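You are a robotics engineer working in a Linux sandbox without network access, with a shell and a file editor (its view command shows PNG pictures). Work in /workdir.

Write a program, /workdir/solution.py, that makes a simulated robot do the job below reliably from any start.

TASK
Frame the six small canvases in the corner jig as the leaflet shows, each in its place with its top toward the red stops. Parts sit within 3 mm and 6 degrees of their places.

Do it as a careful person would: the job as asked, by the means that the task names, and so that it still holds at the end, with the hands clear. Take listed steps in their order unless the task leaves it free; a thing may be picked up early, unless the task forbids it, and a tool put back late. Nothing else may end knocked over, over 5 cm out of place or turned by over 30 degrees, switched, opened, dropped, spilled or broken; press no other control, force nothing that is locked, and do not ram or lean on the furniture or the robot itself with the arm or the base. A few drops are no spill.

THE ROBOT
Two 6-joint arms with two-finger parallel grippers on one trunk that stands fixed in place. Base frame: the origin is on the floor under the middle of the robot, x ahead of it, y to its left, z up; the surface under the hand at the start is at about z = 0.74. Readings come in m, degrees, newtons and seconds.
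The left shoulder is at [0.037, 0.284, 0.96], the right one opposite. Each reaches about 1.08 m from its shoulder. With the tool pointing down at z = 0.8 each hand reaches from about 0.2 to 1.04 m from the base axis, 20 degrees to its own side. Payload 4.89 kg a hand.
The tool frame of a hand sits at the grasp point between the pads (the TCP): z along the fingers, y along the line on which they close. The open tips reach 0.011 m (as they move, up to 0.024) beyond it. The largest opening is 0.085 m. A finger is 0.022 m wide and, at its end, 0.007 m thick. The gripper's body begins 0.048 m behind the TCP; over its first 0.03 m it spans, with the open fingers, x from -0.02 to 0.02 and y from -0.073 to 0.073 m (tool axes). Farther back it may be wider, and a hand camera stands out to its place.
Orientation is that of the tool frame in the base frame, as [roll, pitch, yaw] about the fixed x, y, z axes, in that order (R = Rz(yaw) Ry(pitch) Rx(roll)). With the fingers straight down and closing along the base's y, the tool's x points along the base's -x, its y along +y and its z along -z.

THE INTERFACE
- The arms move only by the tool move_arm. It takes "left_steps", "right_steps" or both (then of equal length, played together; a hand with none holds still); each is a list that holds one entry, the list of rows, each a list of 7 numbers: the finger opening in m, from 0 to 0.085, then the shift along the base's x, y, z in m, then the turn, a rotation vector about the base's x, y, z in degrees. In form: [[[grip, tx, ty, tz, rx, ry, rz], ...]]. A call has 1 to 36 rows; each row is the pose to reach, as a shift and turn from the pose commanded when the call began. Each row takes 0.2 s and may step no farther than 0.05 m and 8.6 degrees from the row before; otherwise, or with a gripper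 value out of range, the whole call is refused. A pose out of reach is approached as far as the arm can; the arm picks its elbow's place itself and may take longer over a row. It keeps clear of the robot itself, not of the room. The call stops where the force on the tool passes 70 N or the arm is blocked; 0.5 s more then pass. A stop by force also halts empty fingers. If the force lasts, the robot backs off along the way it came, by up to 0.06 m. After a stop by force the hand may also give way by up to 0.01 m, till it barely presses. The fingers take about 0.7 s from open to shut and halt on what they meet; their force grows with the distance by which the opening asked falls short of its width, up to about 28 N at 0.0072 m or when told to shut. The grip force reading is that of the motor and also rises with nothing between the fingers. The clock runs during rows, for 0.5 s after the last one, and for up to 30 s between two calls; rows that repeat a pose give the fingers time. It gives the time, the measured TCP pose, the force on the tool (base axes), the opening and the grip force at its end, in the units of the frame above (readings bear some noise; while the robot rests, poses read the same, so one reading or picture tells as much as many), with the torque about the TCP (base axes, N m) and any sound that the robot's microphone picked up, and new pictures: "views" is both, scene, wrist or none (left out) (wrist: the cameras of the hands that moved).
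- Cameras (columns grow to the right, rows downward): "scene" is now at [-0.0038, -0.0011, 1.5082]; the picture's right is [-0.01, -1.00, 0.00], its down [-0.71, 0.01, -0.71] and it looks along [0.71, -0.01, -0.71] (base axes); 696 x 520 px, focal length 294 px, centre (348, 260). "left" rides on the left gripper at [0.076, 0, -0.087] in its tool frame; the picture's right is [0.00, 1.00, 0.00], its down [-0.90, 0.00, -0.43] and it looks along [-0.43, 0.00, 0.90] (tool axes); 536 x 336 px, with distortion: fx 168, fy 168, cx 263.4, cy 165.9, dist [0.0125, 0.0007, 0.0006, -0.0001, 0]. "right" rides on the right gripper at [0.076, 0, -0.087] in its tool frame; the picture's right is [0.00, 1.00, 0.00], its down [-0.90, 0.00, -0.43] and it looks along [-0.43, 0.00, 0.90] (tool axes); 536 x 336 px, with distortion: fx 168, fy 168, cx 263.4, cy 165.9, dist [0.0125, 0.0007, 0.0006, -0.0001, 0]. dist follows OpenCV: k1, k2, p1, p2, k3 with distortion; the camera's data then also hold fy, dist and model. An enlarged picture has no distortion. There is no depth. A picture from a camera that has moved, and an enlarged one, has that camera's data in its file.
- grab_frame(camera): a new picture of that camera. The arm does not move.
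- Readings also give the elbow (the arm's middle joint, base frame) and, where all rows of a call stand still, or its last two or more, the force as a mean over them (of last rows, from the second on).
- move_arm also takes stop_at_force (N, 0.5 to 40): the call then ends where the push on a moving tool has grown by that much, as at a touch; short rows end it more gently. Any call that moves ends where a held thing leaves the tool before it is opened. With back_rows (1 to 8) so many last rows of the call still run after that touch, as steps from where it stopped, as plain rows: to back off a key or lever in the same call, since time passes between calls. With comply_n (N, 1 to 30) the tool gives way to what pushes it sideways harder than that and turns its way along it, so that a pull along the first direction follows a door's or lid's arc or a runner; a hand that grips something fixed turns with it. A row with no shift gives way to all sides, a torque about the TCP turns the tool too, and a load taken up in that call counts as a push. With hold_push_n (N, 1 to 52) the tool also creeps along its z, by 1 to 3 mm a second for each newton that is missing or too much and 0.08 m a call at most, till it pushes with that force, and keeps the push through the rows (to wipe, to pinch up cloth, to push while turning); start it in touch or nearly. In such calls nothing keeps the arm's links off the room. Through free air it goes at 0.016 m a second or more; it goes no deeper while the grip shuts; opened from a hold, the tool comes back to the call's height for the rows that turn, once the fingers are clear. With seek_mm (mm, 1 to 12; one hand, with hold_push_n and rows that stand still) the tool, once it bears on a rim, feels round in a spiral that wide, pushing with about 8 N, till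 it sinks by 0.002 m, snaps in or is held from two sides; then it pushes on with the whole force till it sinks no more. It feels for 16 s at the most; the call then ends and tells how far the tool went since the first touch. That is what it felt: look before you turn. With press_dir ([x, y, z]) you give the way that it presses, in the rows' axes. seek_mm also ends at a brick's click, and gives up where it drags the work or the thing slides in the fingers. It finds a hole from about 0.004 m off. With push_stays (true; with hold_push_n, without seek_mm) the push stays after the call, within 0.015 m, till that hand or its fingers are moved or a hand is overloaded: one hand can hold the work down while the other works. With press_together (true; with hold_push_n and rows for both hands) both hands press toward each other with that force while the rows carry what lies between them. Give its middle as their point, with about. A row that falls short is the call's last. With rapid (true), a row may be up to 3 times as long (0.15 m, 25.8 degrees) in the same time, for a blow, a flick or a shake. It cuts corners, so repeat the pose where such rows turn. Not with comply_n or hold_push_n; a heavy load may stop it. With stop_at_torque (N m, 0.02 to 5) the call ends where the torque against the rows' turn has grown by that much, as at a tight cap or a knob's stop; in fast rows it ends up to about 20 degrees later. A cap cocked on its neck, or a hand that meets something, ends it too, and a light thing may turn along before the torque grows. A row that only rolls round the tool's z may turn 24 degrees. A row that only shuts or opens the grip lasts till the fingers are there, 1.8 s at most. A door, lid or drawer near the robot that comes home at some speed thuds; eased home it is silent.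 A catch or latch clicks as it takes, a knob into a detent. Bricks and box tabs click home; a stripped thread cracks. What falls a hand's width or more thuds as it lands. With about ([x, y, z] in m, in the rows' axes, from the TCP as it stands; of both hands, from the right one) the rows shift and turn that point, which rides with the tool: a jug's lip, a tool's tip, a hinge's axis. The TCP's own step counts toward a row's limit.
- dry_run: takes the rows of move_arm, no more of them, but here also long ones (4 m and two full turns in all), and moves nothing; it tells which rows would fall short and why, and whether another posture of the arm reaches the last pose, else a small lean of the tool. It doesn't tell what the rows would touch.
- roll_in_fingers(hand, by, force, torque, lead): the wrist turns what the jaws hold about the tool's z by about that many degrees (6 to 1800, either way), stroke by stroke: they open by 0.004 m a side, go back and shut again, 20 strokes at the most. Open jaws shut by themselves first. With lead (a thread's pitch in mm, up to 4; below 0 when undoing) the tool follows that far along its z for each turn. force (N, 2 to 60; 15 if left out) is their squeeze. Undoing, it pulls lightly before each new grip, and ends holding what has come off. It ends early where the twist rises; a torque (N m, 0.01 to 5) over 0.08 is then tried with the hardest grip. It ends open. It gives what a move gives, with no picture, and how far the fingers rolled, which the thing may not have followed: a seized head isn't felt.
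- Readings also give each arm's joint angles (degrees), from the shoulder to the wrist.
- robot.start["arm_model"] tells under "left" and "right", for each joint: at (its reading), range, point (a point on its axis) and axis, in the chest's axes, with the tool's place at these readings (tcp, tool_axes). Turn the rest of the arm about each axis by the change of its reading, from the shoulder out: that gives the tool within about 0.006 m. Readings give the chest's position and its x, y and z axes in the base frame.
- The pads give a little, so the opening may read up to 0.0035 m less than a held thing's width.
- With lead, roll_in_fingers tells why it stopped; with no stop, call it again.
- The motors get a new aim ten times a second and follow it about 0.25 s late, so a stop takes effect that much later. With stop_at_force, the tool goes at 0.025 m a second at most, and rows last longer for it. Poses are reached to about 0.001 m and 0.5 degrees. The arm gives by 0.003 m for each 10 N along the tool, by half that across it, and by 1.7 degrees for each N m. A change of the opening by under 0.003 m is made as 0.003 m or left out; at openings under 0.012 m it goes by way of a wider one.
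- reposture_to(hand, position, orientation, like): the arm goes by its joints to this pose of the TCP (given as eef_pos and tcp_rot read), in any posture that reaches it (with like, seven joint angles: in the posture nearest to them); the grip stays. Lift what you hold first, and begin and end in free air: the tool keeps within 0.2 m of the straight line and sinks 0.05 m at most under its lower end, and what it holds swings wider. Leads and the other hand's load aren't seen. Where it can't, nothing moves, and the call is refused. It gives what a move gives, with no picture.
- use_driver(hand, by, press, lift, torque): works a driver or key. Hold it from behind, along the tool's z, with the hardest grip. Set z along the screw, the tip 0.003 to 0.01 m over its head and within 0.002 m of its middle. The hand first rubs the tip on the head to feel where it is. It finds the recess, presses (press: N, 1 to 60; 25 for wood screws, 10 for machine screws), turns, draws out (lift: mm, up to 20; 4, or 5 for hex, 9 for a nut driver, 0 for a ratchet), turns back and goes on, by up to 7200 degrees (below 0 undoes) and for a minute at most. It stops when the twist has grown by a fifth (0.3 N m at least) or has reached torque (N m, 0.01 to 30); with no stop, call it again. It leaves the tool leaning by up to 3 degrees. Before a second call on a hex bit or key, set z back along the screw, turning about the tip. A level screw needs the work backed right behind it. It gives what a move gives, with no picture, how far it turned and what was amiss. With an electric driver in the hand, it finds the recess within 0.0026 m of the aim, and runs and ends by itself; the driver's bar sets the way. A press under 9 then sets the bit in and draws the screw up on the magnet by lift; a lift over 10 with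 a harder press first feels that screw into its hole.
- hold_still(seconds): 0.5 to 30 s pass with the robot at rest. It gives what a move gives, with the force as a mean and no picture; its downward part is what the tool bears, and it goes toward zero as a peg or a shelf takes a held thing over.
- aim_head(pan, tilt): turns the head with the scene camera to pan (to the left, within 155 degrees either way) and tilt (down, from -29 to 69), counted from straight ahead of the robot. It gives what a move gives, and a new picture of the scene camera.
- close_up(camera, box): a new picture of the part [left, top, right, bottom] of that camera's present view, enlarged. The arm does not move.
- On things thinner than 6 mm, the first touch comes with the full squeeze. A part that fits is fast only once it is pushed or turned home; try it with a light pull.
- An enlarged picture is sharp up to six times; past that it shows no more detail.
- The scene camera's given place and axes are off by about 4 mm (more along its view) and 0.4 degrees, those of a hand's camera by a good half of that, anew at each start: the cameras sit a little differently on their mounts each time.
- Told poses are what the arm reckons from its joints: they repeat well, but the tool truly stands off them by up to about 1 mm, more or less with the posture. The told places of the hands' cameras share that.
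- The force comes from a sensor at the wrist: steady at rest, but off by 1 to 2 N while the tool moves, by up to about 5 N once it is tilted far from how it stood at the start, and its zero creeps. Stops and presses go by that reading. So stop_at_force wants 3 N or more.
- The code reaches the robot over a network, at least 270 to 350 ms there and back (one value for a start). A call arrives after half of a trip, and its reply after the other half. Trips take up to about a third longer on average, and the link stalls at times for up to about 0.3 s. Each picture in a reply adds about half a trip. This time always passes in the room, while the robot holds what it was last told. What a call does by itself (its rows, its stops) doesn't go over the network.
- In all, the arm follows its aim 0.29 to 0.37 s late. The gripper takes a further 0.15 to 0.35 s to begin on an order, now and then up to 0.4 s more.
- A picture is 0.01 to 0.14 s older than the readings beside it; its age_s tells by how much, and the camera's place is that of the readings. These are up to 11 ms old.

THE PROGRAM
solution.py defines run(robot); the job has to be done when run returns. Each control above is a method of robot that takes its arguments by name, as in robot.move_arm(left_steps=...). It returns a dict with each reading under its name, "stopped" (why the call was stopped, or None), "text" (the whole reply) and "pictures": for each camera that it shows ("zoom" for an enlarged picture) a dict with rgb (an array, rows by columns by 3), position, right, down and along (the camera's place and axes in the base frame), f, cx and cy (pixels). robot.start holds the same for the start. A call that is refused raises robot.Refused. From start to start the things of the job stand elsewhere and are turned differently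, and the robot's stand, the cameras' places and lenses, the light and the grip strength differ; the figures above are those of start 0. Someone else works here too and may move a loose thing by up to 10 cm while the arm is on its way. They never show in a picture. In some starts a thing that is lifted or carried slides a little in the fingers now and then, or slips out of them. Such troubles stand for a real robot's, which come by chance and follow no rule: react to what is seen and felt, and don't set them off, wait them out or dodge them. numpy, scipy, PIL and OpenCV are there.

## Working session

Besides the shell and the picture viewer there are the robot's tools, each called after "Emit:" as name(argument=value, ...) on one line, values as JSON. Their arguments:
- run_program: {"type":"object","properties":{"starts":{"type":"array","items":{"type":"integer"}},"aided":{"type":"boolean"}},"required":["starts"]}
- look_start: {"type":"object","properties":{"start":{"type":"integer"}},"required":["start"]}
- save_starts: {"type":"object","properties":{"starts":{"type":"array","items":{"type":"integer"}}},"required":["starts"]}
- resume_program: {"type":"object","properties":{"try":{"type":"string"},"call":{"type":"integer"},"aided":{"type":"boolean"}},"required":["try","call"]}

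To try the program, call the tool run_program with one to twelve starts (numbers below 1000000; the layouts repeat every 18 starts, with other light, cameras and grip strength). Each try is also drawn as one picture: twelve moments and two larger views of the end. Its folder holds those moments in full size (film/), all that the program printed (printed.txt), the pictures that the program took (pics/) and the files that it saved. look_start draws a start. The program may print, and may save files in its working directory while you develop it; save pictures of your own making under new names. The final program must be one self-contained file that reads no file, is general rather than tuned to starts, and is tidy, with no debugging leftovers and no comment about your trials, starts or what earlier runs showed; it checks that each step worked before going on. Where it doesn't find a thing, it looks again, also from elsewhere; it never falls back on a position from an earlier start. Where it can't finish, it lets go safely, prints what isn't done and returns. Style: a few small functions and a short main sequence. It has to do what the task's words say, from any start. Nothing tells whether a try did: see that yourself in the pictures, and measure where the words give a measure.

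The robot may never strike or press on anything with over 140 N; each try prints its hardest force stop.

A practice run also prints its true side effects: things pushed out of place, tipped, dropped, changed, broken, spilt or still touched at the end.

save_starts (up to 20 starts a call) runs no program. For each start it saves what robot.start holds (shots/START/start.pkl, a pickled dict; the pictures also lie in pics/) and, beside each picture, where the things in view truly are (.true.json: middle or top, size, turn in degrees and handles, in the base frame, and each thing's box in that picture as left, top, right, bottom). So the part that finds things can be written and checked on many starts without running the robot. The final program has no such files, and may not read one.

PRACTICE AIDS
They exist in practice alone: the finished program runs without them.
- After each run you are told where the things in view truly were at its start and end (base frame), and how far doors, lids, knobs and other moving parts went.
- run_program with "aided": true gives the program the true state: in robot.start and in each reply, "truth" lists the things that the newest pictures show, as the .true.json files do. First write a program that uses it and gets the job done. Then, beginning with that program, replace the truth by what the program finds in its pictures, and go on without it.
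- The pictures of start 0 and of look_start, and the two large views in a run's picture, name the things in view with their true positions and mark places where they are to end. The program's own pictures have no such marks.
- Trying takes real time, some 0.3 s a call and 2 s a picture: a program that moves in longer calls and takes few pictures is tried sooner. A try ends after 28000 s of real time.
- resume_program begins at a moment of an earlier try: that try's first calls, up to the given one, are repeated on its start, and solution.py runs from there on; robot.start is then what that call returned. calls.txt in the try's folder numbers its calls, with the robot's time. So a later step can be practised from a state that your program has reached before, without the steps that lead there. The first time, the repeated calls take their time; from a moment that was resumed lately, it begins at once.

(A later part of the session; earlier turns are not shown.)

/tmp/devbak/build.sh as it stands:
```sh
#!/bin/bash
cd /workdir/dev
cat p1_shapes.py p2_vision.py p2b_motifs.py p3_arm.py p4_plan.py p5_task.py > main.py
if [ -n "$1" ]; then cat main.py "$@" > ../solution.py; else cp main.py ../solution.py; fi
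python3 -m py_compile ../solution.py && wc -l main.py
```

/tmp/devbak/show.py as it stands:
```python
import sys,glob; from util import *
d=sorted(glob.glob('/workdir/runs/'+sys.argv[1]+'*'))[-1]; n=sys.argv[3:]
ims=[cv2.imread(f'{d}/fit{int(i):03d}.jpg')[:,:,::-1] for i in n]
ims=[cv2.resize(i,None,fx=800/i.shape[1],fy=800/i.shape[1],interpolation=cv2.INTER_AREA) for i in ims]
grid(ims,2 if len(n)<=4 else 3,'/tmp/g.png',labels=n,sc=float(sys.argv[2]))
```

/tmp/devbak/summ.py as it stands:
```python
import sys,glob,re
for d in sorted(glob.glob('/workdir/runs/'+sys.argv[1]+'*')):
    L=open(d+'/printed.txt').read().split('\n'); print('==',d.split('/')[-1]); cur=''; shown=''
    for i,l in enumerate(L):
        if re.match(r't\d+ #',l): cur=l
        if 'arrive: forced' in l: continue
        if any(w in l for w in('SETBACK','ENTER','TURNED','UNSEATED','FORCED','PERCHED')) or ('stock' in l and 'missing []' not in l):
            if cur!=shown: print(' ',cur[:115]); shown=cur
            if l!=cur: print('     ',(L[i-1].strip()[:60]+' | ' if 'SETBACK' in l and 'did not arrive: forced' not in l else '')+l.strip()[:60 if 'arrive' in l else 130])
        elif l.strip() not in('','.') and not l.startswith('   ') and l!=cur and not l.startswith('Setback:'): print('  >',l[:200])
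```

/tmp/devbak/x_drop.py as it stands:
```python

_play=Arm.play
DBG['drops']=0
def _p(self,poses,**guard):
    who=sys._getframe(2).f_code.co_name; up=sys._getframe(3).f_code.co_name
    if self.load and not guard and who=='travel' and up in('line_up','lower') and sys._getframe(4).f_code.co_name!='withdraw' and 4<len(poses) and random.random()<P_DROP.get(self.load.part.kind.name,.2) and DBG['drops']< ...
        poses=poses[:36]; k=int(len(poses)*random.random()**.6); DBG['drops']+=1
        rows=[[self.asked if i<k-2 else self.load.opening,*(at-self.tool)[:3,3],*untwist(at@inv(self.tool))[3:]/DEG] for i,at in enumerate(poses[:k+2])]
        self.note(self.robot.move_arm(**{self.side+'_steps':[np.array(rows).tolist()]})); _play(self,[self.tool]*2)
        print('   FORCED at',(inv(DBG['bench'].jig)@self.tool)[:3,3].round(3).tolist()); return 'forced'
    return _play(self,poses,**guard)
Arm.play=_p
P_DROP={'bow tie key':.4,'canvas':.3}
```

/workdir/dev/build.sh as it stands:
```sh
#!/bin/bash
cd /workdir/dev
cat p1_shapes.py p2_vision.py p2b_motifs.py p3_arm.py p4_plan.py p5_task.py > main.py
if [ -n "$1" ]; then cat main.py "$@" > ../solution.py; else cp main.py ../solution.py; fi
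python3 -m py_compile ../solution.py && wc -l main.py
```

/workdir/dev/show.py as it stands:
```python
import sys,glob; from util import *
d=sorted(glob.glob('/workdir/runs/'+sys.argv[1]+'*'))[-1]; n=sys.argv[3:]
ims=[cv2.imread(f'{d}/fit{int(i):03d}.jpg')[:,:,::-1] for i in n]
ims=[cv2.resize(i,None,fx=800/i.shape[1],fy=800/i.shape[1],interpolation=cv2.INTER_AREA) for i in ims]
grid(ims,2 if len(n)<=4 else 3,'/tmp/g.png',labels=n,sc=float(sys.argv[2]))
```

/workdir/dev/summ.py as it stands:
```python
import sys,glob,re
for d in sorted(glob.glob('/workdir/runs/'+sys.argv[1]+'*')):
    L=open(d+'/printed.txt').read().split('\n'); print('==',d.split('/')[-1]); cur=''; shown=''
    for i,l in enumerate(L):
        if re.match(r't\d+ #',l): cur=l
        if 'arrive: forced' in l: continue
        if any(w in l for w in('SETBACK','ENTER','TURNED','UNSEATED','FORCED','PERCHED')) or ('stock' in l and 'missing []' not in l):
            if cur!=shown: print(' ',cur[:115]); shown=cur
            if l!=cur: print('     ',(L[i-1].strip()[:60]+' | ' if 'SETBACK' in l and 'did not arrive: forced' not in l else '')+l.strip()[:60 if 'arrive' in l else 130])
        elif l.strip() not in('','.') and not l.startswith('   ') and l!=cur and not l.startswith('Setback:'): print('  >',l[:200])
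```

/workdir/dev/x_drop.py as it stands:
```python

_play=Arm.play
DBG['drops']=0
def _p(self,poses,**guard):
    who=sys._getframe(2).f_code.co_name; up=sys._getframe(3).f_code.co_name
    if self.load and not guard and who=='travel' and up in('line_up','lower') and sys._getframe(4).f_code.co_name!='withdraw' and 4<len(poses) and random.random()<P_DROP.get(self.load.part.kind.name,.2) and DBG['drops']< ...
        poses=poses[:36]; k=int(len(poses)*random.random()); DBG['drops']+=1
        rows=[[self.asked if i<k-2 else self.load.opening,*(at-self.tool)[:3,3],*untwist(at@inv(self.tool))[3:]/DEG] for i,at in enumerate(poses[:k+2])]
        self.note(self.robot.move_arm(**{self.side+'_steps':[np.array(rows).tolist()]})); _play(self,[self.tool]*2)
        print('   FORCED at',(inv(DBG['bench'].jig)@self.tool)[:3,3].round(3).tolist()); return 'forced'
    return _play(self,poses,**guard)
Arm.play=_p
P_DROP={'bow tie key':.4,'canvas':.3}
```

```bash
cd /workdir/dev; python3 summ.py 037 | cut -c1-175; grep -h "  ends " ../runs/037*/printed.txt | sort | awk '{print $2,$3}' | uniq -c | head -4
```

```text
== 037_start60
  t121 #64 short bar right from [0.661, -0.369] w 10 lean 0 skew 0 cant 0 to [0.0, -0.095]  
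      #82 SEEK None z 0.7900 [0.6, -1.8, -0.1]  it sank and bears  | SETBACK the short bar does not go in
  t412 #217 bow tie key right from [0.795, -0.29] w 13.6 lean 0 skew 0 cant 0 to [-0.071, -0.087]  
      #222 guard 6 z 0.7759 [-0.4, 0.3, 2.1]  the force on the too | SETBACK the fingers met something
  > All six canvases are framed.
  > VERDICT OK worst 0.6
  > JIG [0.7156, -0.105, 0.7487] -0.02 t 1076.7 cpu 69
== 037_start61
  > All six canvases are framed.
  > VERDICT OK worst 1.3
  > JIG [0.6655, -0.1555, 0.7494] -0.29 t 878.2 cpu 46
== 037_start62
  t684 #373 zebra right from [0.776, -0.329] w 50 lean 0 skew 0 cant 0 to [0.042, 0.0]  
      #383 guard None z 0.7792 [-0.9, 0.4, -0.1]  the held thing l | SETBACK the right arm did not arrive: stopped in row 3 (righ
  > All six canvases are framed.
  > VERDICT OK worst 1.7
  > JIG [0.7151, -0.1053, 0.7491] -0.14 t 946.9 cpu 49
== 037_start63
  t663 #351 dandelion right from [0.787, -0.351] w 50 lean 0 skew 0 cant 0 to [0.042, 0.066]  
      #360 guard None z 0.8132 [-0.1, -0.6, 0.3]  the held thing l | SETBACK the right arm did not arrive: stopped in row 9 (righ
  > All six canvases are framed.
  > VERDICT OK worst 1.7
  > JIG [0.7649, -0.1048, 0.7489] -0.18 t 1006.8 cpu 53
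== 037_start64
  > All six canvases are framed.
  > VERDICT OK worst 1.7
  > JIG [0.7157, -0.1045, 0.7495] -0.0 t 857.1 cpu 43
== 037_start65
  > All six canvases are framed.
  > VERDICT OK worst 1.5
  > JIG [0.7151, -0.1055, 0.7487] -0.31 t 900.6 cpu 47
      1 0.59 measure_hold
      1 0.61 measure_hold
      1 0.64 sight
      1 0.65 measure_hold
```

```bash
cd /workdir/dev; sed -n '/^t121 #64/,/^t2/p' ../runs/037_start60/printed.txt | cut -c1-250 | head -20; sed -n '/^t412 #217/,/^t5/p' ../runs/037_start60/printed.txt | cut -c1-190 | grep -v sits | head -10; grep -h SEEK ../runs/03[67]*/printed.txt | cut -c1-220
```

```text
t121 #64 short bar right from [0.661, -0.369] w 10 lean 0 skew 0 cant 0 to [0.0, -0.095]  
   fit23 sight 0.67 [-0.7 0.5 0.2|0.0 0.0 -0.0] f214
   ends 0.70 sight
   #69 guard 6 z 0.7756 [0.4, 0.5, -0.1]  
   jaws 10.1 asked 0.0 F 21.7
   fit24 measure_hold 0.58 [-0.4 -1.0 -0.6|0.1 0.2 0.1] f179
   fit25 measure_hold 0.61 [-0.4 -1.1 -1.1|-0.2 -0.2 0.0] f179
   ends 0.68 measure_hold
   fit26 measure_seat 0.71 [0.3 -0.1 0.3|0.0 0.0 -0.1] f179
   fit27 measure_hold 0.61 [-0.0 0.1 -0.1|-0.0 -0.0 -0.0] f179
   fit28 measure_hold 0.61 [-0.0 0.0 -0.2|-0.1 -0.0 -0.0] f179
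   ends 0.66 measure_hold
   #80 guard 8 z 0.7976 [0.5, -0.2, -0.8]  
   #81 guard 12 z 0.7906 [0.4, 0.1, 0.4]  the force on the tool changed by as muc 
   #82 SEEK None z 0.7900 [0.6, -1.8, -0.1]  it sank and bears again, or is held fro ['the right tool went since the first touch: [-0.0012, 0.0017, -0.0006]']
   SETBACK the short bar does not go in
Setback: the short bar does not go in
   #86 guard 4 z 0.7810 [0.4, 0.0, 0.0]  the force on the tool changed by as muc 
   #87 guard 4 z 0.7810 [0.0, 0.1, -0.1]  the force on the tool changed by as muc 
   fit29 inspect 0.73 [0.2 0.0 0.2|0.0 0.0 -0.1] f220
t412 #217 bow tie key right from [0.795, -0.29] w 13.6 lean 0 skew 0 cant 0 to [-0.071, -0.087]  
   fit71 sight 0.65 [0.1 0.0 0.4|0.0 0.0 0.0] f820
   #222 guard 6 z 0.7759 [-0.4, 0.3, 2.1]  the force on the tool changed by as muc 
   SETBACK the fingers met something
Setback: the fingers met something
   fit72 inspect 0.75 [0.7 -0.0 -0.0|0.0 0.0 -0.0] f220
   stock 10 missing [] 0.15
t447 #237 bow tie key left from [0.795, -0.289] w 13.6 lean 48 skew -50 cant 0 to [-0.02, -0.184] STAGE 
   fit79 sight 0.67 [-0.2 -0.9 0.1|0.0 0.0 -1.7] f746
   #242 guard 6 z 0.7645 [1.6, 1.7, -0.6]  
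   #193 SEEK None z 0.7819 [0.5, -0.2, 0.8]  it sank and bears again, or is held fro ['the left tool went since the first touch: [-0.0014, 0.0004, -0.0061]']
   #152 SEEK None z 0.7806 [0.3, 0.0, 1.3]  it sank and bears again, or is held fro ['the right tool went since the first touch: [-0.0001, 0.0003, -0.0069]']
   #205 SEEK None z 0.7810 [0.7, 0.3, 1.7]  it sank and bears again, or is held fro ['the right tool went since the first touch: [-0.0003, 0.0001, -0.0066]']
   #124 SEEK None z 0.7816 [0.4, 0.7, 2.3]  it sank and bears again, or is held fro ['the left tool went since the first touch: [-0.0024, -0.0016, -0.0065]']
   #232 SEEK None z 0.7811 [-1.3, -0.7, 0.5]  it sank and bears again, or is held fro ['the right tool went since the first touch: [-0.0001, 0.0019, 0.0]']
   #213 SEEK None z 0.7816 [0.8, -1.6, 1.2]  it sank and bears again, or is held fro ['the right tool went since the first touch: [-0.0009, 0.0005, -0.0067]']
   #173 SEEK None z 0.7815 [-0.3, -0.5, 1.1]  it sank and bears again, or is held fro ['the right tool went since the first touch: [0.0001, -0.0005, -0.0068]']
   #256 SEEK None z 0.7814 [0.9, 0.7, 0.8]  it sank and bears again, or is held fro ['the right tool went since the first touch: [-0.0016, -0.0018, 0.0002]']
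   #82 SEEK None z 0.7900 [0.6, -1.8, -0.1]  it sank and bears again, or is held fro ['the right tool went since the first touch: [-0.0012, 0.0017, -0.0006]']
   #163 SEEK None z 0.7810 [0.4, -0.4, 1.0]  it sank and bears again, or is held fro ['the right tool went since the first touch: [-0.0001, -0.001, -0.0064]']
   #164 SEEK None z 0.7813 [-0.1, 0.0, 0.7]  it sank and bears again, or is held fro ['the right tool went since the first touch: [-0.0005, 0.0006, -0.0068]']
   #125 SEEK None z 0.7812 [-0.7, 0.1, 2.6]  it sank and bears again, or is held fro ['the left tool went since the first touch: [-0.0006, -0.0002, -0.0068]']
   #151 SEEK None z 0.7814 [0.1, 0.4, 0.6]  it sank and bears again, or is held fro ['the left tool went since the first touch: [0.0001, 0.0004, -0.0057]']
   #233 SEEK None z 0.7810 [1.7, -0.7, 0.6]  it sank and bears again, or is held fro ['the left tool went since the first touch: [-0.0018, 0.0015, 0.0002]']
```

```bash
cd /workdir/dev; grep -n "^t[0-9]" ../runs/037_start60/printed.txt | sed -n 8,16p | cut -c1-140; python3 show.py 037_start60 0.55 70 71 72 79
```

```text
128:t375 #199 bow tie key right from [0.991, -0.456] w 13.6 lean 18 skew -10 cant 0 to [0.08, -0.184] STAGE 
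130:t388 #203 bow tie key right from [0.992, -0.456] w 13.6 lean 21 skew -10 cant 0 to [0.08, -0.184] STAGE 
136:t412 #217 bow tie key right from [0.795, -0.29] w 13.6 lean 0 skew 0 cant 0 to [-0.071, -0.087]  
149:t447 #237 bow tie key left from [0.795, -0.289] w 13.6 lean 48 skew -50 cant 0 to [-0.02, -0.184] STAGE 
155:t481 #251 bow tie key right from [0.696, -0.289] w 13.6 lean 0 skew 0 cant 0 to [-0.071, -0.087]  
170:t528 #278 bow tie key right from [0.628, -0.56] w 13.6 lean 48 skew 0 cant 0 to [-0.04, -0.204] STAGE 
176:t558 #292 bow tie key right from [0.675, -0.31] w 13.6 lean 0 skew 0 cant 0 to [0.071, -0.087]  
191:t602 #318 batten left from [0.797, 0.398] w 49.4 lean 0 skew 0 cant 0 to [0.042, 0.0]  
205:t645 #340 batten right from [0.678, -0.474] w 29.4 lean 18 skew 0 cant 0 to [-0.04, -0.284] STAGE 
```

View /tmp/g.png

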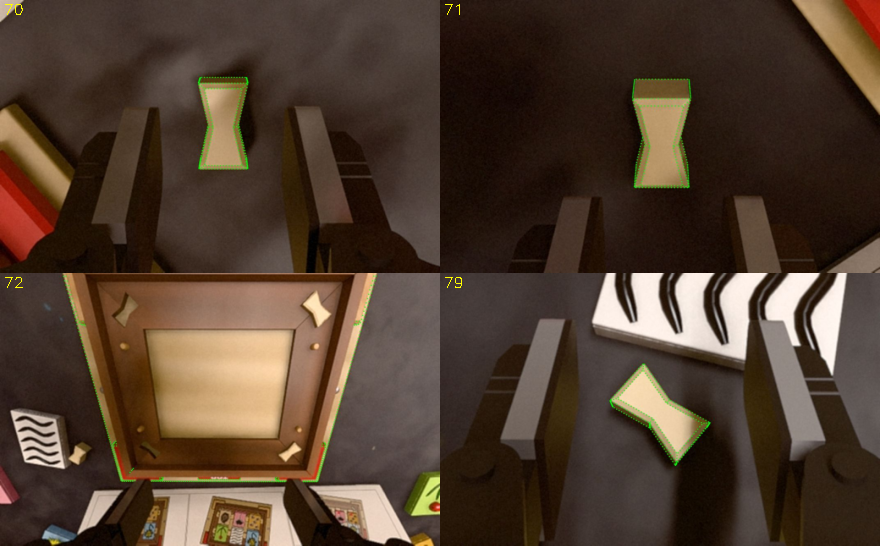

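Emit:
run_program(starts=[66,67,68,69,70,71], aided=true)

```text
start 66: the program ran to its end; ended at 1044 s after 562 calls; force stops 0; side effects: none; picture: runs/038_start66/film.png
truly, at the start (base frame, m): long frame bar middle [0.77, 0.087, 0.752], turned -1.0 degrees; short frame bar middle [0.717, 0.185, 0.752], turned 4.0 degrees; long frame bar middle [0.603, -0.183, 0.752], turned 93.0 degrees; short frame bar middle [0.747, -0.303, 0.752], turned 28.0 degrees; bow tie key middle [0.745, -0.537, 0.747], turned -96.0 degrees; bow tie key middle [0.591, -0.543, 0.747], turned -162.0 degrees; bow tie key middle [0.791, 0.264, 0.747], turned 75.0 degrees; mounting batten middle [0.634, 0.378, 0.748], turned -79.0 degrees; mounting batten middle [0.74, -0.421, 0.748], turned 3.0 degrees; dandelion canvas middle [0.85, -0.515, 0.751], turned -140.0 degrees; zebra canvas middle [0.899, -0.345, 0.748], turned -93.0 degrees; ladybird canvas middle [0.892, 0.249, 0.751], turned 74.0 degrees; leopard canvas middle [0.918, 0.346, 0.748], turned -26.0 degrees; ginkgo canvas middle [0.989, -0.414, 0.748], turned -90.0 degrees; knot canvas middle [0.803, 0.397, 0.75], turned -65.0 degrees; teal t-shirt middle [0.722, 0.624, 0.766], its own corners (two of the hem, then the upper outer ends) [[0.74, 0.616, 0.741], [0.706, 0.675, 0.741], [0.684, 0.711, 0.745], [0.788, 0.551, 0.741]], the middle of its top edge [0.722, 0.739, 0.741], 24% lying open
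truly, at the end (base frame, m): long frame bar middle [0.686, -0.105, 0.761], turned -90.0 degrees; short frame bar middle [0.765, -0.01, 0.761], turned -180.0 degrees; long frame bar middle [0.844, -0.105, 0.761], turned 90.0 degrees; short frame bar middle [0.765, -0.2, 0.761], turned 0.0 degrees; bow tie key middle [0.694, -0.018, 0.756], turned 45.0 degrees; mounting batten middle [0.723, -0.104, 0.765], turned -90.0 degrees; mounting batten middle [0.806, -0.105, 0.765], turned 90.0 degrees; dandelion canvas middle [0.807, -0.039, 0.776], turned -90.0 degrees; zebra canvas middle [0.806, -0.105, 0.773], turned -90.0 degrees; ladybird canvas middle [0.806, -0.171, 0.776], turned -90.0 degrees; leopard canvas middle [0.723, -0.038, 0.773], turned -90.0 degrees; ginkgo canvas middle [0.722, -0.104, 0.773], turned -90.0 degrees; knot canvas middle [0.722, -0.17, 0.775], turned -90.0 degrees
                                                                                                                                                                                                                                                                                                                                                                                                                                                                                                                                                                                                                                                                                                                                                                                                                                                                                                                                                                                                                                                                                                                                                                                                                                                                                                                                                                                                                                                                                                                                                    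                                                                                                                                                                                                                                                                                                                                                                                                                                                                                                                                                                                                                                                                                                                                                                                                                                                                                                                                                                                                                                              .

start 67: the program ran to its end; ended at 991 s after 535 calls; force stops 0; side effects: none; picture: runs/038_start67/film.png
truly, at the start (base frame, m): long frame bar middle [0.703, 0.08, 0.752], turned -4.0 degrees; short frame bar middle [0.583, -0.138, 0.752], turned -88.0 degrees; long frame bar middle [0.718, -0.337, 0.752], turned -7.0 degrees; short frame bar middle [0.703, -0.433, 0.752], turned 2.0 degrees; bow tie key middle [0.798, -0.611, 0.747], turned -170.0 degrees; bow tie key middle [1.089, -0.467, 0.747], turned -162.0 degrees; bow tie key middle [0.92, 0.271, 0.747], turned 115.0 degrees; bow tie key middle [0.819, 0.277, 0.747], turned -85.0 degrees; mounting batten middle [0.736, 0.199, 0.748], turned 5.0 degrees; mounting batten middle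 [0.741, -0.519, 0.748], turned -5.0 degrees; dandelion canvas middle [0.905, -0.566, 0.751], turned -85.0 degrees; zebra canvas middle [1.007, -0.492, 0.748], turned 42.0 degrees; ladybird canvas middle [0.983, 0.125, 0.751], turned 40.0 degrees; leopard canvas middle [0.718, 0.304, 0.748], turned 108.0 degrees; ginkgo canvas middle [0.874, -0.435, 0.748], turned -106.0 degrees; knot canvas middle [0.885, 0.1, 0.75], turned -95.0 degrees
truly, at the end (base frame, m): long frame bar middle [0.686, -0.155, 0.761], turned -90.0 degrees; short frame bar middle [0.766, -0.06, 0.761], turned -180.0 degrees; long frame bar middle [0.844, -0.155, 0.761], turned 90.0 degrees; short frame bar middle [0.766, -0.25, 0.761], turned 0.0 degrees; bow tie key middle [0.694, -0.242, 0.756], turned 137.0 degrees; bow tie key middle [0.836, -0.068, 0.756], turned 135.0 degrees; bow tie key middle [0.694, -0.068, 0.756], turned -137.0 degrees; mounting batten middle [0.724, -0.155, 0.765], turned -90.0 degrees; mounting batten middle [0.807, -0.155, 0.765], turned 90.0 degrees; dandelion canvas middle [0.807, -0.089, 0.776], turned -90.0 degrees; zebra canvas middle [0.807, -0.154, 0.773], turned 90.0 degrees; ladybird canvas middle [0.807, -0.22, 0.776], turned -90.0 degrees; leopard canvas middle [0.725, -0.089, 0.773], turned -90.0 degrees; ginkgo canvas middle [0.724, -0.155, 0.773], turned -90.0 degrees; knot canvas middle [0.723, -0.221, 0.775], turned -90.0 degrees
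                                                                                                                                                                                                                                                                                                                                                                                                                                                                                                                                                                                                                                                                                                                                                                                                                                                                                                                                                                                                                                                                                                                                                                                                                                                                                                                                                                                                                                                                                                                                                                                                                                                                                                                                                                                                                                                                                                                                                                                                                                                                                                                                                                                                                                                                                                                                                                                                                                                                                                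                                                                                                  .

start 68: the program ran to its end; ended at 867 s after 461 calls; force stops 0; side effects: none; picture: runs/038_start68/film.png
truly, at the start (base frame, m): long frame bar middle [0.552, -0.011, 0.752], turned 1.0 degrees; short frame bar middle [0.565, 0.058, 0.752], turned 1.0 degrees; long frame bar middle [0.546, -0.368, 0.752], turned 0.0 degrees; short frame bar middle [0.556, -0.456, 0.752], turned -4.0 degrees; bow tie key middle [0.706, -0.402, 0.747], turned -16.0 degrees; bow tie key middle [0.424, -0.555, 0.747], turned 139.0 degrees; bow tie key middle [0.849, 0.089, 0.747], turned -28.0 degrees; bow tie key middle [0.548, 0.283, 0.747], turned 172.0 degrees; mounting batten middle [0.548, 0.172, 0.748], turned 17.0 degrees; mounting batten middle [0.565, -0.55, 0.748], turned 0.0 degrees; dandelion canvas middle [0.474, -0.637, 0.751], turned 142.0 degrees; zebra canvas middle [0.847, -0.477, 0.748], turned 176.0 degrees; ladybird canvas middle [0.739, 0.146, 0.751], turned 89.0 degrees; leopard canvas middle [0.712, 0.27, 0.748], turned -21.0 degrees; ginkgo canvas middle [0.765, -0.586, 0.748], turned 106.0 degrees; knot canvas middle [0.725, -0.008, 0.75], turned -168.0 degrees
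truly, at the end (base frame, m): long frame bar middle [0.536, -0.205, 0.761], turned -90.0 degrees; short frame bar middle [0.615, -0.11, 0.761], turned -180.0 degrees; long frame bar middle [0.694, -0.204, 0.761], turned 90.0 degrees; short frame bar middle [0.614, -0.3, 0.761], turned 0.0 degrees; bow tie key middle [0.686, -0.292, 0.756], turned 44.0 degrees; bow tie key middle [0.686, -0.118, 0.756], turned -45.0 degrees; bow tie key middle [0.544, -0.292, 0.756], turned 135.0 degrees; mounting batten middle [0.572, -0.204, 0.765], turned -90.0 degrees; mounting batten middle [0.656, -0.205, 0.765], turned 90.0 degrees; dandelion canvas middle [0.657, -0.139, 0.776], turned -90.0 degrees; zebra canvas middle [0.656, -0.205, 0.773], turned -90.0 degrees; ladybird canvas middle [0.656, -0.271, 0.776], turned -90.0 degrees; leopard canvas middle [0.572, -0.138, 0.773], turned -90.0 degrees; ginkgo canvas middle [0.572, -0.204, 0.773], turned -90.0 degrees; knot canvas middle [0.572, -0.27, 0.775], turned -90.0 degrees
                                                                                                                                                                                                                                                                                                                                                                                                                                                                                                                                                                                                                                                                                                                                                                                                                                                                                                                                                                                                                                                                                                                                                                                                                                                                                                                                                                                                                  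                                                                                                                                                                                                                                                                                                                                                                                                                                                                                                                                                                                                                                                                                                                                                                                                                                                                                                                                                                                                                                                                                                                                                                                .

start 69: the program ran to its end; ended at 923 s after 498 calls; force stops 0; side effects: none; picture: runs/038_start69/film.png
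truly, at the start (base frame, m): long frame bar middle [0.645, 0.066, 0.752], turned 3.0 degrees; short frame bar middle [0.663, 0.149, 0.752], turned -2.0 degrees; long frame bar middle [0.646, -0.303, 0.752], turned -3.0 degrees; short frame bar middle [0.656, -0.379, 0.752], turned -4.0 degrees; bow tie key middle [0.727, -0.516, 0.747], turned -176.0 degrees; bow tie key middle [0.655, -0.511, 0.747], turned -35.0 degrees; bow tie key middle [0.796, 0.098, 0.747], turned 75.0 degrees; bow tie key middle [0.559, 0.303, 0.747], turned 17.0 degrees; mounting batten middle [0.635, 0.236, 0.748], turned -1.0 degrees; mounting batten middle [0.682, -0.455, 0.748], turned 2.0 degrees; dandelion canvas middle [0.815, -0.312, 0.751], turned 2.0 degrees; zebra canvas middle [0.982, -0.413, 0.748], turned 98.0 degrees; ladybird canvas middle [0.662, 0.364, 0.751], turned 96.0 degrees; leopard canvas middle [0.839, 0.301, 0.748], turned 100.0 degrees; ginkgo canvas middle [0.871, -0.395, 0.748], turned -101.0 degrees; knot canvas middle [0.822, 0.181, 0.75], turned -42.0 degrees
truly, at the end (base frame, m): long frame bar middle [0.636, -0.104, 0.761], turned -90.0 degrees; short frame bar middle [0.716, -0.01, 0.761], turned 180.0 degrees; long frame bar middle [0.794, -0.105, 0.761], turned 90.0 degrees; short frame bar middle [0.716, -0.2, 0.761], turned 0.0 degrees; bow tie key middle [0.787, -0.192, 0.756], turned -134.0 degrees; bow tie key middle [0.645, -0.191, 0.756], turned -44.0 degrees; bow tie key middle [0.645, -0.018, 0.756], turned 44.0 degrees; bow tie key middle [0.786, -0.018, 0.756], turned -45.0 degrees; mounting batten middle [0.674, -0.105, 0.765], turned -90.0 degrees; mounting batten middle [0.758, -0.105, 0.765], turned 90.0 degrees; dandelion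 canvas middle [0.758, -0.039, 0.776], turned -90.0 degrees; zebra canvas middle [0.758, -0.105, 0.773], turned 90.0 degrees; ladybird canvas middle [0.758, -0.171, 0.776], turned -90.0 degrees; leopard canvas middle [0.674, -0.039, 0.773], turned -90.0 degrees; ginkgo canvas middle [0.673, -0.105, 0.773], turned -90.0 degrees; knot canvas middle [0.673, -0.17, 0.775], turned -90.0 degrees
                                                                                                                                                                                                                                                                                                                                                                                                                                                                                                                                                                                                                                                                                                                                                                                                                                                                                                                                                                                                                                                                                                                                                                                                                                                                                                                                                                                                                                                                                                                                                                                                                                                                                                                                                                                                                                                                                                                                                                                                                                                                                       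                                                                                                                                                                                                                                                                                                                                                                                                                                                                                                           .

start 70: the program ran to its end; ended at 1286 s after 637 calls; force stops 0; side effects: none; picture: runs/038_start70/film.png
truly, at the start (base frame, m): long frame bar middle [0.597, -0.043, 0.752], turned -85.0 degrees; short frame bar middle [0.705, 0.139, 0.752], turned -4.0 degrees; long frame bar middle [0.715, -0.305, 0.752], turned -3.0 degrees; short frame bar middle [0.715, -0.371, 0.752], turned 0.0 degrees; bow tie key middle [0.603, -0.243, 0.747], turned 73.0 degrees; bow tie key middle [0.806, -0.554, 0.747], turned 48.0 degrees; bow tie key middle [0.682, 0.329, 0.747], turned -66.0 degrees; bow tie key middle [0.597, 0.289, 0.747], turned 157.0 degrees; mounting batten middle [0.722, 0.436, 0.748], turned -153.0 degrees; mounting batten middle [0.693, -0.452, 0.748], turned 2.0 degrees; dandelion canvas middle [0.982, -0.511, 0.751], turned 30.0 degrees; zebra canvas middle [0.946, -0.339, 0.748], turned -102.0 degrees; ladybird canvas middle [0.788, 0.274, 0.751], turned 73.0 degrees; leopard canvas middle [1.073, 0.365, 0.748], turned 60.0 degrees; ginkgo canvas middle [0.881, -0.434, 0.748], turned -79.0 degrees; knot canvas middle [0.913, 0.269, 0.75], turned -7.0 degrees
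truly, at the end (base frame, m): long frame bar middle [0.686, -0.105, 0.761], turned -90.0 degrees; short frame bar middle [0.766, -0.01, 0.761], turned 180.0 degrees; long frame bar middle [0.844, -0.105, 0.761], turned 90.0 degrees; short frame bar middle [0.765, -0.2, 0.761], turned 0.0 degrees; bow tie key middle [0.694, -0.192, 0.756], turned 135.0 degrees; bow tie key middle [0.694, -0.018, 0.756], turned -135.0 degrees; bow tie key middle [0.836, -0.018, 0.756], turned 135.0 degrees; mounting batten middle [0.723, -0.104, 0.765], turned 90.0 degrees; mounting batten middle [0.807, -0.105, 0.765], turned 90.0 degrees; dandelion canvas middle [0.807, -0.039, 0.776], turned -90.0 degrees; zebra canvas middle [0.807, -0.105, 0.773], turned -90.0 degrees; ladybird canvas middle [0.807, -0.171, 0.776], turned -90.0 degrees; leopard canvas middle [0.724, -0.038, 0.773], turned -90.0 degrees; ginkgo canvas middle [0.723, -0.104, 0.773], turned -90.0 degrees; knot canvas middle [0.723, -0.17, 0.775], turned -90.0 degrees
                                                                                                                                                                                                                                                                                                                                                                                                                                                                                                                                                                                                                                                                                                                                                                                                                                                                                                                                                                                                                                                                                                                                                                                                                                                                                                                                                                                                                  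                                                                                                                                                                                                                                                                                                                                                                                                                                                                                                                                                                                                                                                                                                                                                                                                                                                                                                                                                                                                                                                                                                                                                                                .

start 71: the program ran to its end; ended at 900 s after 487 calls; force stops 0; side effects: none; picture: runs/038_start71/film.png
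truly, at the start (base frame, m): long frame bar middle [0.591, 0.079, 0.752], turned 9.0 degrees; short frame bar middle [0.543, 0.178, 0.752], turned 8.0 degrees; long frame bar middle [0.625, -0.291, 0.752], turned 173.0 degrees; short frame bar middle [0.594, -0.367, 0.752], turned 0.0 degrees; bow tie key middle [0.452, -0.491, 0.747], turned 170.0 degrees; bow tie key middle [0.705, -0.536, 0.747], turned -42.0 degrees; bow tie key middle [0.679, 0.278, 0.747], turned 48.0 degrees; bow tie key middle [0.654, 0.328, 0.747], turned -71.0 degrees; mounting batten middle [0.472, 0.376, 0.748], turned 86.0 degrees; mounting batten middle [0.612, -0.445, 0.748], turned 5.0 degrees; dandelion canvas middle [0.802, -0.498, 0.751], turned -70.0 degrees; zebra canvas middle [0.827, -0.392, 0.748], turned -42.0 degrees; ladybird canvas middle [0.758, 0.303, 0.751], turned -54.0 degrees; leopard canvas middle [0.619, 0.422, 0.748], turned 133.0 degrees; ginkgo canvas middle [0.53, -0.54, 0.748], turned -66.0 degrees; knot canvas middle [0.81, 0.197, 0.75], turned 92.0 degrees
truly, at the end (base frame, m): long frame bar middle [0.536, -0.105, 0.761], turned -90.0 degrees; short frame bar middle [0.615, -0.01, 0.761], turned -180.0 degrees; long frame bar middle [0.694, -0.105, 0.761], turned 90.0 degrees; short frame bar middle [0.615, -0.2, 0.761], turned 0.0 degrees; bow tie key middle [0.544, -0.192, 0.756], turned -44.0 degrees; bow tie key middle [0.544, -0.018, 0.756], turned 43.0 degrees; bow tie key middle [0.686, -0.018, 0.756], turned -45.0 degrees; mounting batten middle [0.573, -0.105, 0.765], turned 90.0 degrees; mounting batten middle [0.657, -0.106, 0.765], turned 90.0 degrees; dandelion canvas middle [0.657, -0.04, 0.776], turned -90.0 degrees; zebra canvas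 middle [0.657, -0.106, 0.773], turned -90.0 degrees; ladybird canvas middle [0.657, -0.172, 0.776], turned -90.0 degrees; leopard canvas middle [0.574, -0.039, 0.773], turned -90.0 degrees; ginkgo canvas middle [0.573, -0.105, 0.773], turned -90.0 degrees; knot canvas middle [0.573, -0.171, 0.775], turned -90.0 degrees
                                                                                                                                                                                                                                                                                                                                                                                                                                                                                                                                                                                                                                                                                                                                                                                                                                                                                                                                                                                                                                                                                                                                                                                                                                                                                                                                                                                                                                                                                                                                                                                                                                                                                                                                                                                                                                                                                                                                                                                                                                                                                                                                                              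                                                                                                                                                                                                                                                                                                                                                                                                                                    .
```

```bash
cd /workdir/dev; python3 summ.py 038 | cut -c1-175; grep -h "  ends " ../runs/038*/printed.txt | sort | awk '{print $2,$3}' | uniq -c | head -4
```

```text
== 038_start66
  t808 #426 leopard left from [0.917, 0.347] w 50 lean 0 skew 0 cant 0 to [-0.042, 0.066]  
      #435 guard None z 0.7936 [-0.4, -0.1, 0.5]  the held thing l | SETBACK the left arm did not arrive: stopped in row 17 (left
  t861 #457 leopard left from [0.82, 0.157] w 50 lean 0 skew 0 cant 0 to [-0.042, 0.066]  
      #466 guard None z 0.7901 [-0.2, -0.1, 1.0]  the held thing l | SETBACK the left arm did not arrive: stopped in row 6 (left 
  > All six canvases are framed.
  > VERDICT [('bow tie key', [0.694, -0.018, 0.756], 45.0)] worst 2.1
  > JIG [0.7655, -0.104, 0.749] 0.16 t 1043.6 cpu 53
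== 038_start67
  t35 #21 long bar left from [0.703, 0.079] w 10 lean 0 skew 0 cant 0 to [-0.079, 0.0]  
      fit7 sight 0.22 [-7.5 -16.3 0.1|0.0 0.0 4.9] f199 | SETBACK the long bar is not where it was seen
  > All six canvases are framed.
  > VERDICT OK worst 1.7
  > JIG [0.7652, -0.1555, 0.7493] -0.17 t 990.6 cpu 54
== 038_start68
  > All six canvases are framed.
  > VERDICT OK worst 1.6
  > JIG [0.6149, -0.2053, 0.7496] -0.06 t 866.6 cpu 39
== 038_start69
  t366 #200 bow tie key right from [0.655, -0.512] w 24 lean -27 skew 0 cant 0 to [-0.038, -0.265] STAGE 
      jaws 16.1 asked 16.0 F 0.0 | SETBACK the bow tie key was not gripped
  > All six canvases are framed.
  > VERDICT OK worst 2.0
  > JIG [0.7157, -0.1061, 0.7499] -0.21 t 922.5 cpu 48
== 038_start70
      stock 15 missing ['bow tie key'] 0.12
      ENTER bow tie key in  level truth [0.597, 0.289, 0.747] off [ 0. -0.  1.] yaw 157.0/157 tilt 0/0
  t841 #410 ladybird right from [0.785, 0.131] w 50 lean 0 skew 0 cant 0 to [0.042, -0.066]  
      #419 guard None z 0.7798 [-0.2, -0.2, -0.8]  the held thing  | SETBACK the right arm did not arrive: stopped in row 3 (righ
  > All six canvases are framed.
  > VERDICT OK worst 1.2
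  > JIG [0.7651, -0.1046, 0.7489] 0.1 t 1285.5 cpu 118
== 038_start71
  > All six canvases are framed.
  > VERDICT OK worst 1.1
  > JIG [0.6148, -0.1048, 0.7493] -0.07 t 899.9 cpu 42
      1 0.58 measure_hold
      1 0.61 measure_hold
      4 0.62 measure_hold
      4 0.63 measure_hold
```

```bash
cd /workdir/dev; grep -n "inspect" ../runs/038_start66/printed.txt | head -3;  grep -n "batten" ../runs/038_start66/printed.txt | cut -c1-100; sed -n '/^t366 #200/,/^t4/p' ../runs/038_start69/printed.txt | cut -c1-190 | grep -v sits | head -12
```

```text
258:   fit138 inspect 0.77 [0.7 -0.5 -0.1|0.0 0.0 -0.0] f225
277:   fit150 inspect 0.77 [0.8 -0.4 -0.4|0.0 0.0 -0.0] f226
321:   fit179 inspect 0.77 [1.0 -0.1 -0.3|0.0 0.0 -0.0] f225
145:t454 #242 batten left from [0.633, 0.378] w 49.4 lean 0 skew 0 cant 0 to [-0.042, 0.0]  
159:t497 #264 batten right from [0.74, -0.419] w 49.4 lean 12 skew 0 cant 0 to [-0.041, -0.223] STAG
161:t511 #268 batten right from [0.74, -0.421] w 49.4 lean 15 skew 0 cant 0 to [-0.041, -0.223] STAG
167:t535 #282 batten right from [0.724, -0.327] w 49.4 lean 0 skew 0 cant 0 to [0.042, 0.0]  
t366 #200 bow tie key right from [0.655, -0.512] w 24 lean -27 skew 0 cant 0 to [-0.038, -0.265] STAGE 
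   fit68 sight 0.68 [-0.1 -1.0 1.2|0.0 0.0 -0.2] f820
   #205 guard 6 z 0.7686 [0.4, -0.6, 0.5]  
   jaws 16.1 asked 16.0 F 0.0
   SETBACK the bow tie key was not gripped
Setback: the bow tie key was not gripped
   fit69 inspect 0.81 [0.2 0.0 -0.2|0.0 0.0 0.0] f229
   stock 9 missing [] 0.05
t408 #224 bow tie key right from [0.605, -0.548] w 13.6 lean 45 skew -10 cant 0 to [-0.058, -0.225] STAGE 
```

```bash
cd /workdir/dev; grep -n "measure_seat" ../runs/038_start66/printed.txt | sed -n 13,18p | cut -c1-80; grep -n "sits" ../runs/038_start66/printed.txt | sed -n 9,18p | cut -c1-80; grep -h "^   stock" ../runs/03[678]*/printed.txt | awk '{print $NF}' | sort | uniq -c | head -8; grep -h TURNED ../runs/03[678]*/printed.txt
```

```text
151:   fit82 measure_seat 0.72 [-0.5 0.3 0.1|0.0 0.0 -0.1] f174
152:   fit83 measure_seat 0.75 [1.7 -1.2 -0.1|0.0 0.0 -0.2] f174
173:   fit94 measure_seat 0.74 [-0.0 0.8 0.1|0.0 0.0 0.0] f179
174:   fit95 measure_seat 0.64 [0.8 -0.4 -0.1|0.0 0.0 0.0] f179
187:   fit103 measure_seat 0.70 [-0.6 -0.5 -0.0|0.0 0.0 -0.2] f214
206:   fit113 measure_seat 0.72 [-0.5 0.3 0.3|0.0 0.0 -0.1] f217
85:   fit46 sits 0.60 [0.0 0.1 0.3|0.0 0.0 -0.0] f743
86:   fit47 sits 0.61 [0.1 -0.3 0.5|-1.4 -0.0 0.1] f743
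101:   fit55 sits 0.69 [-0.4 -0.9 0.4|0.0 0.0 -0.5] f743
102:   fit56 sits 0.67 [-0.8 -0.4 1.1|1.9 0.0 -0.3] f743
122:   fit66 sits 0.61 [-0.5 1.0 0.5|0.0 0.0 -0.0] f774
123:   fit67 sits 0.65 [-0.2 0.5 0.3|-2.1 -0.9 -0.1] f774
143:   fit77 sits 0.64 [0.7 0.1 0.6|0.0 0.0 0.6] f764
144:   fit78 sits 0.67 [1.0 -0.1 1.5|-0.9 0.4 0.5] f764
157:   fit86 sits 0.68 [0.0 -0.1 -0.5|0.0 0.0 0.1] f198
158:   fit87 sits 0.69 [0.1 -0.1 -0.3|0.2 -0.4 0.1] f198
      2 0.04
      2 0.05
      2 0.07
      2 0.08
      1 0.09
      1 0.1
      3 0.12
      4 0.13
```

```bash
cd /workdir/dev; python3 show.py 038_start66 0.55 98 97 138 179
```

```text
(no output)
```

View /tmp/g.png

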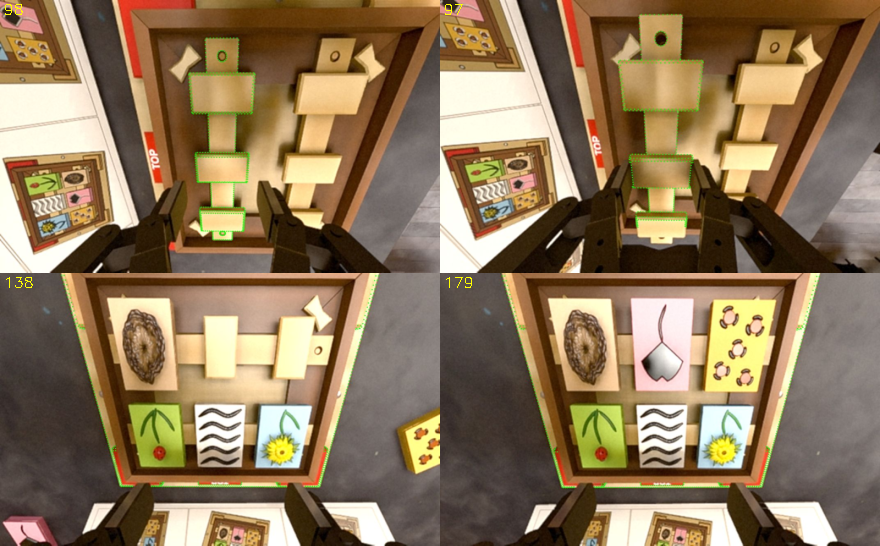

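```bash
cd /workdir/dev; mkdir -p old5; cp p*.py dbg.py old5/; ./build.sh dbg.py x_drop.py
```

```text
1524 main.py
```

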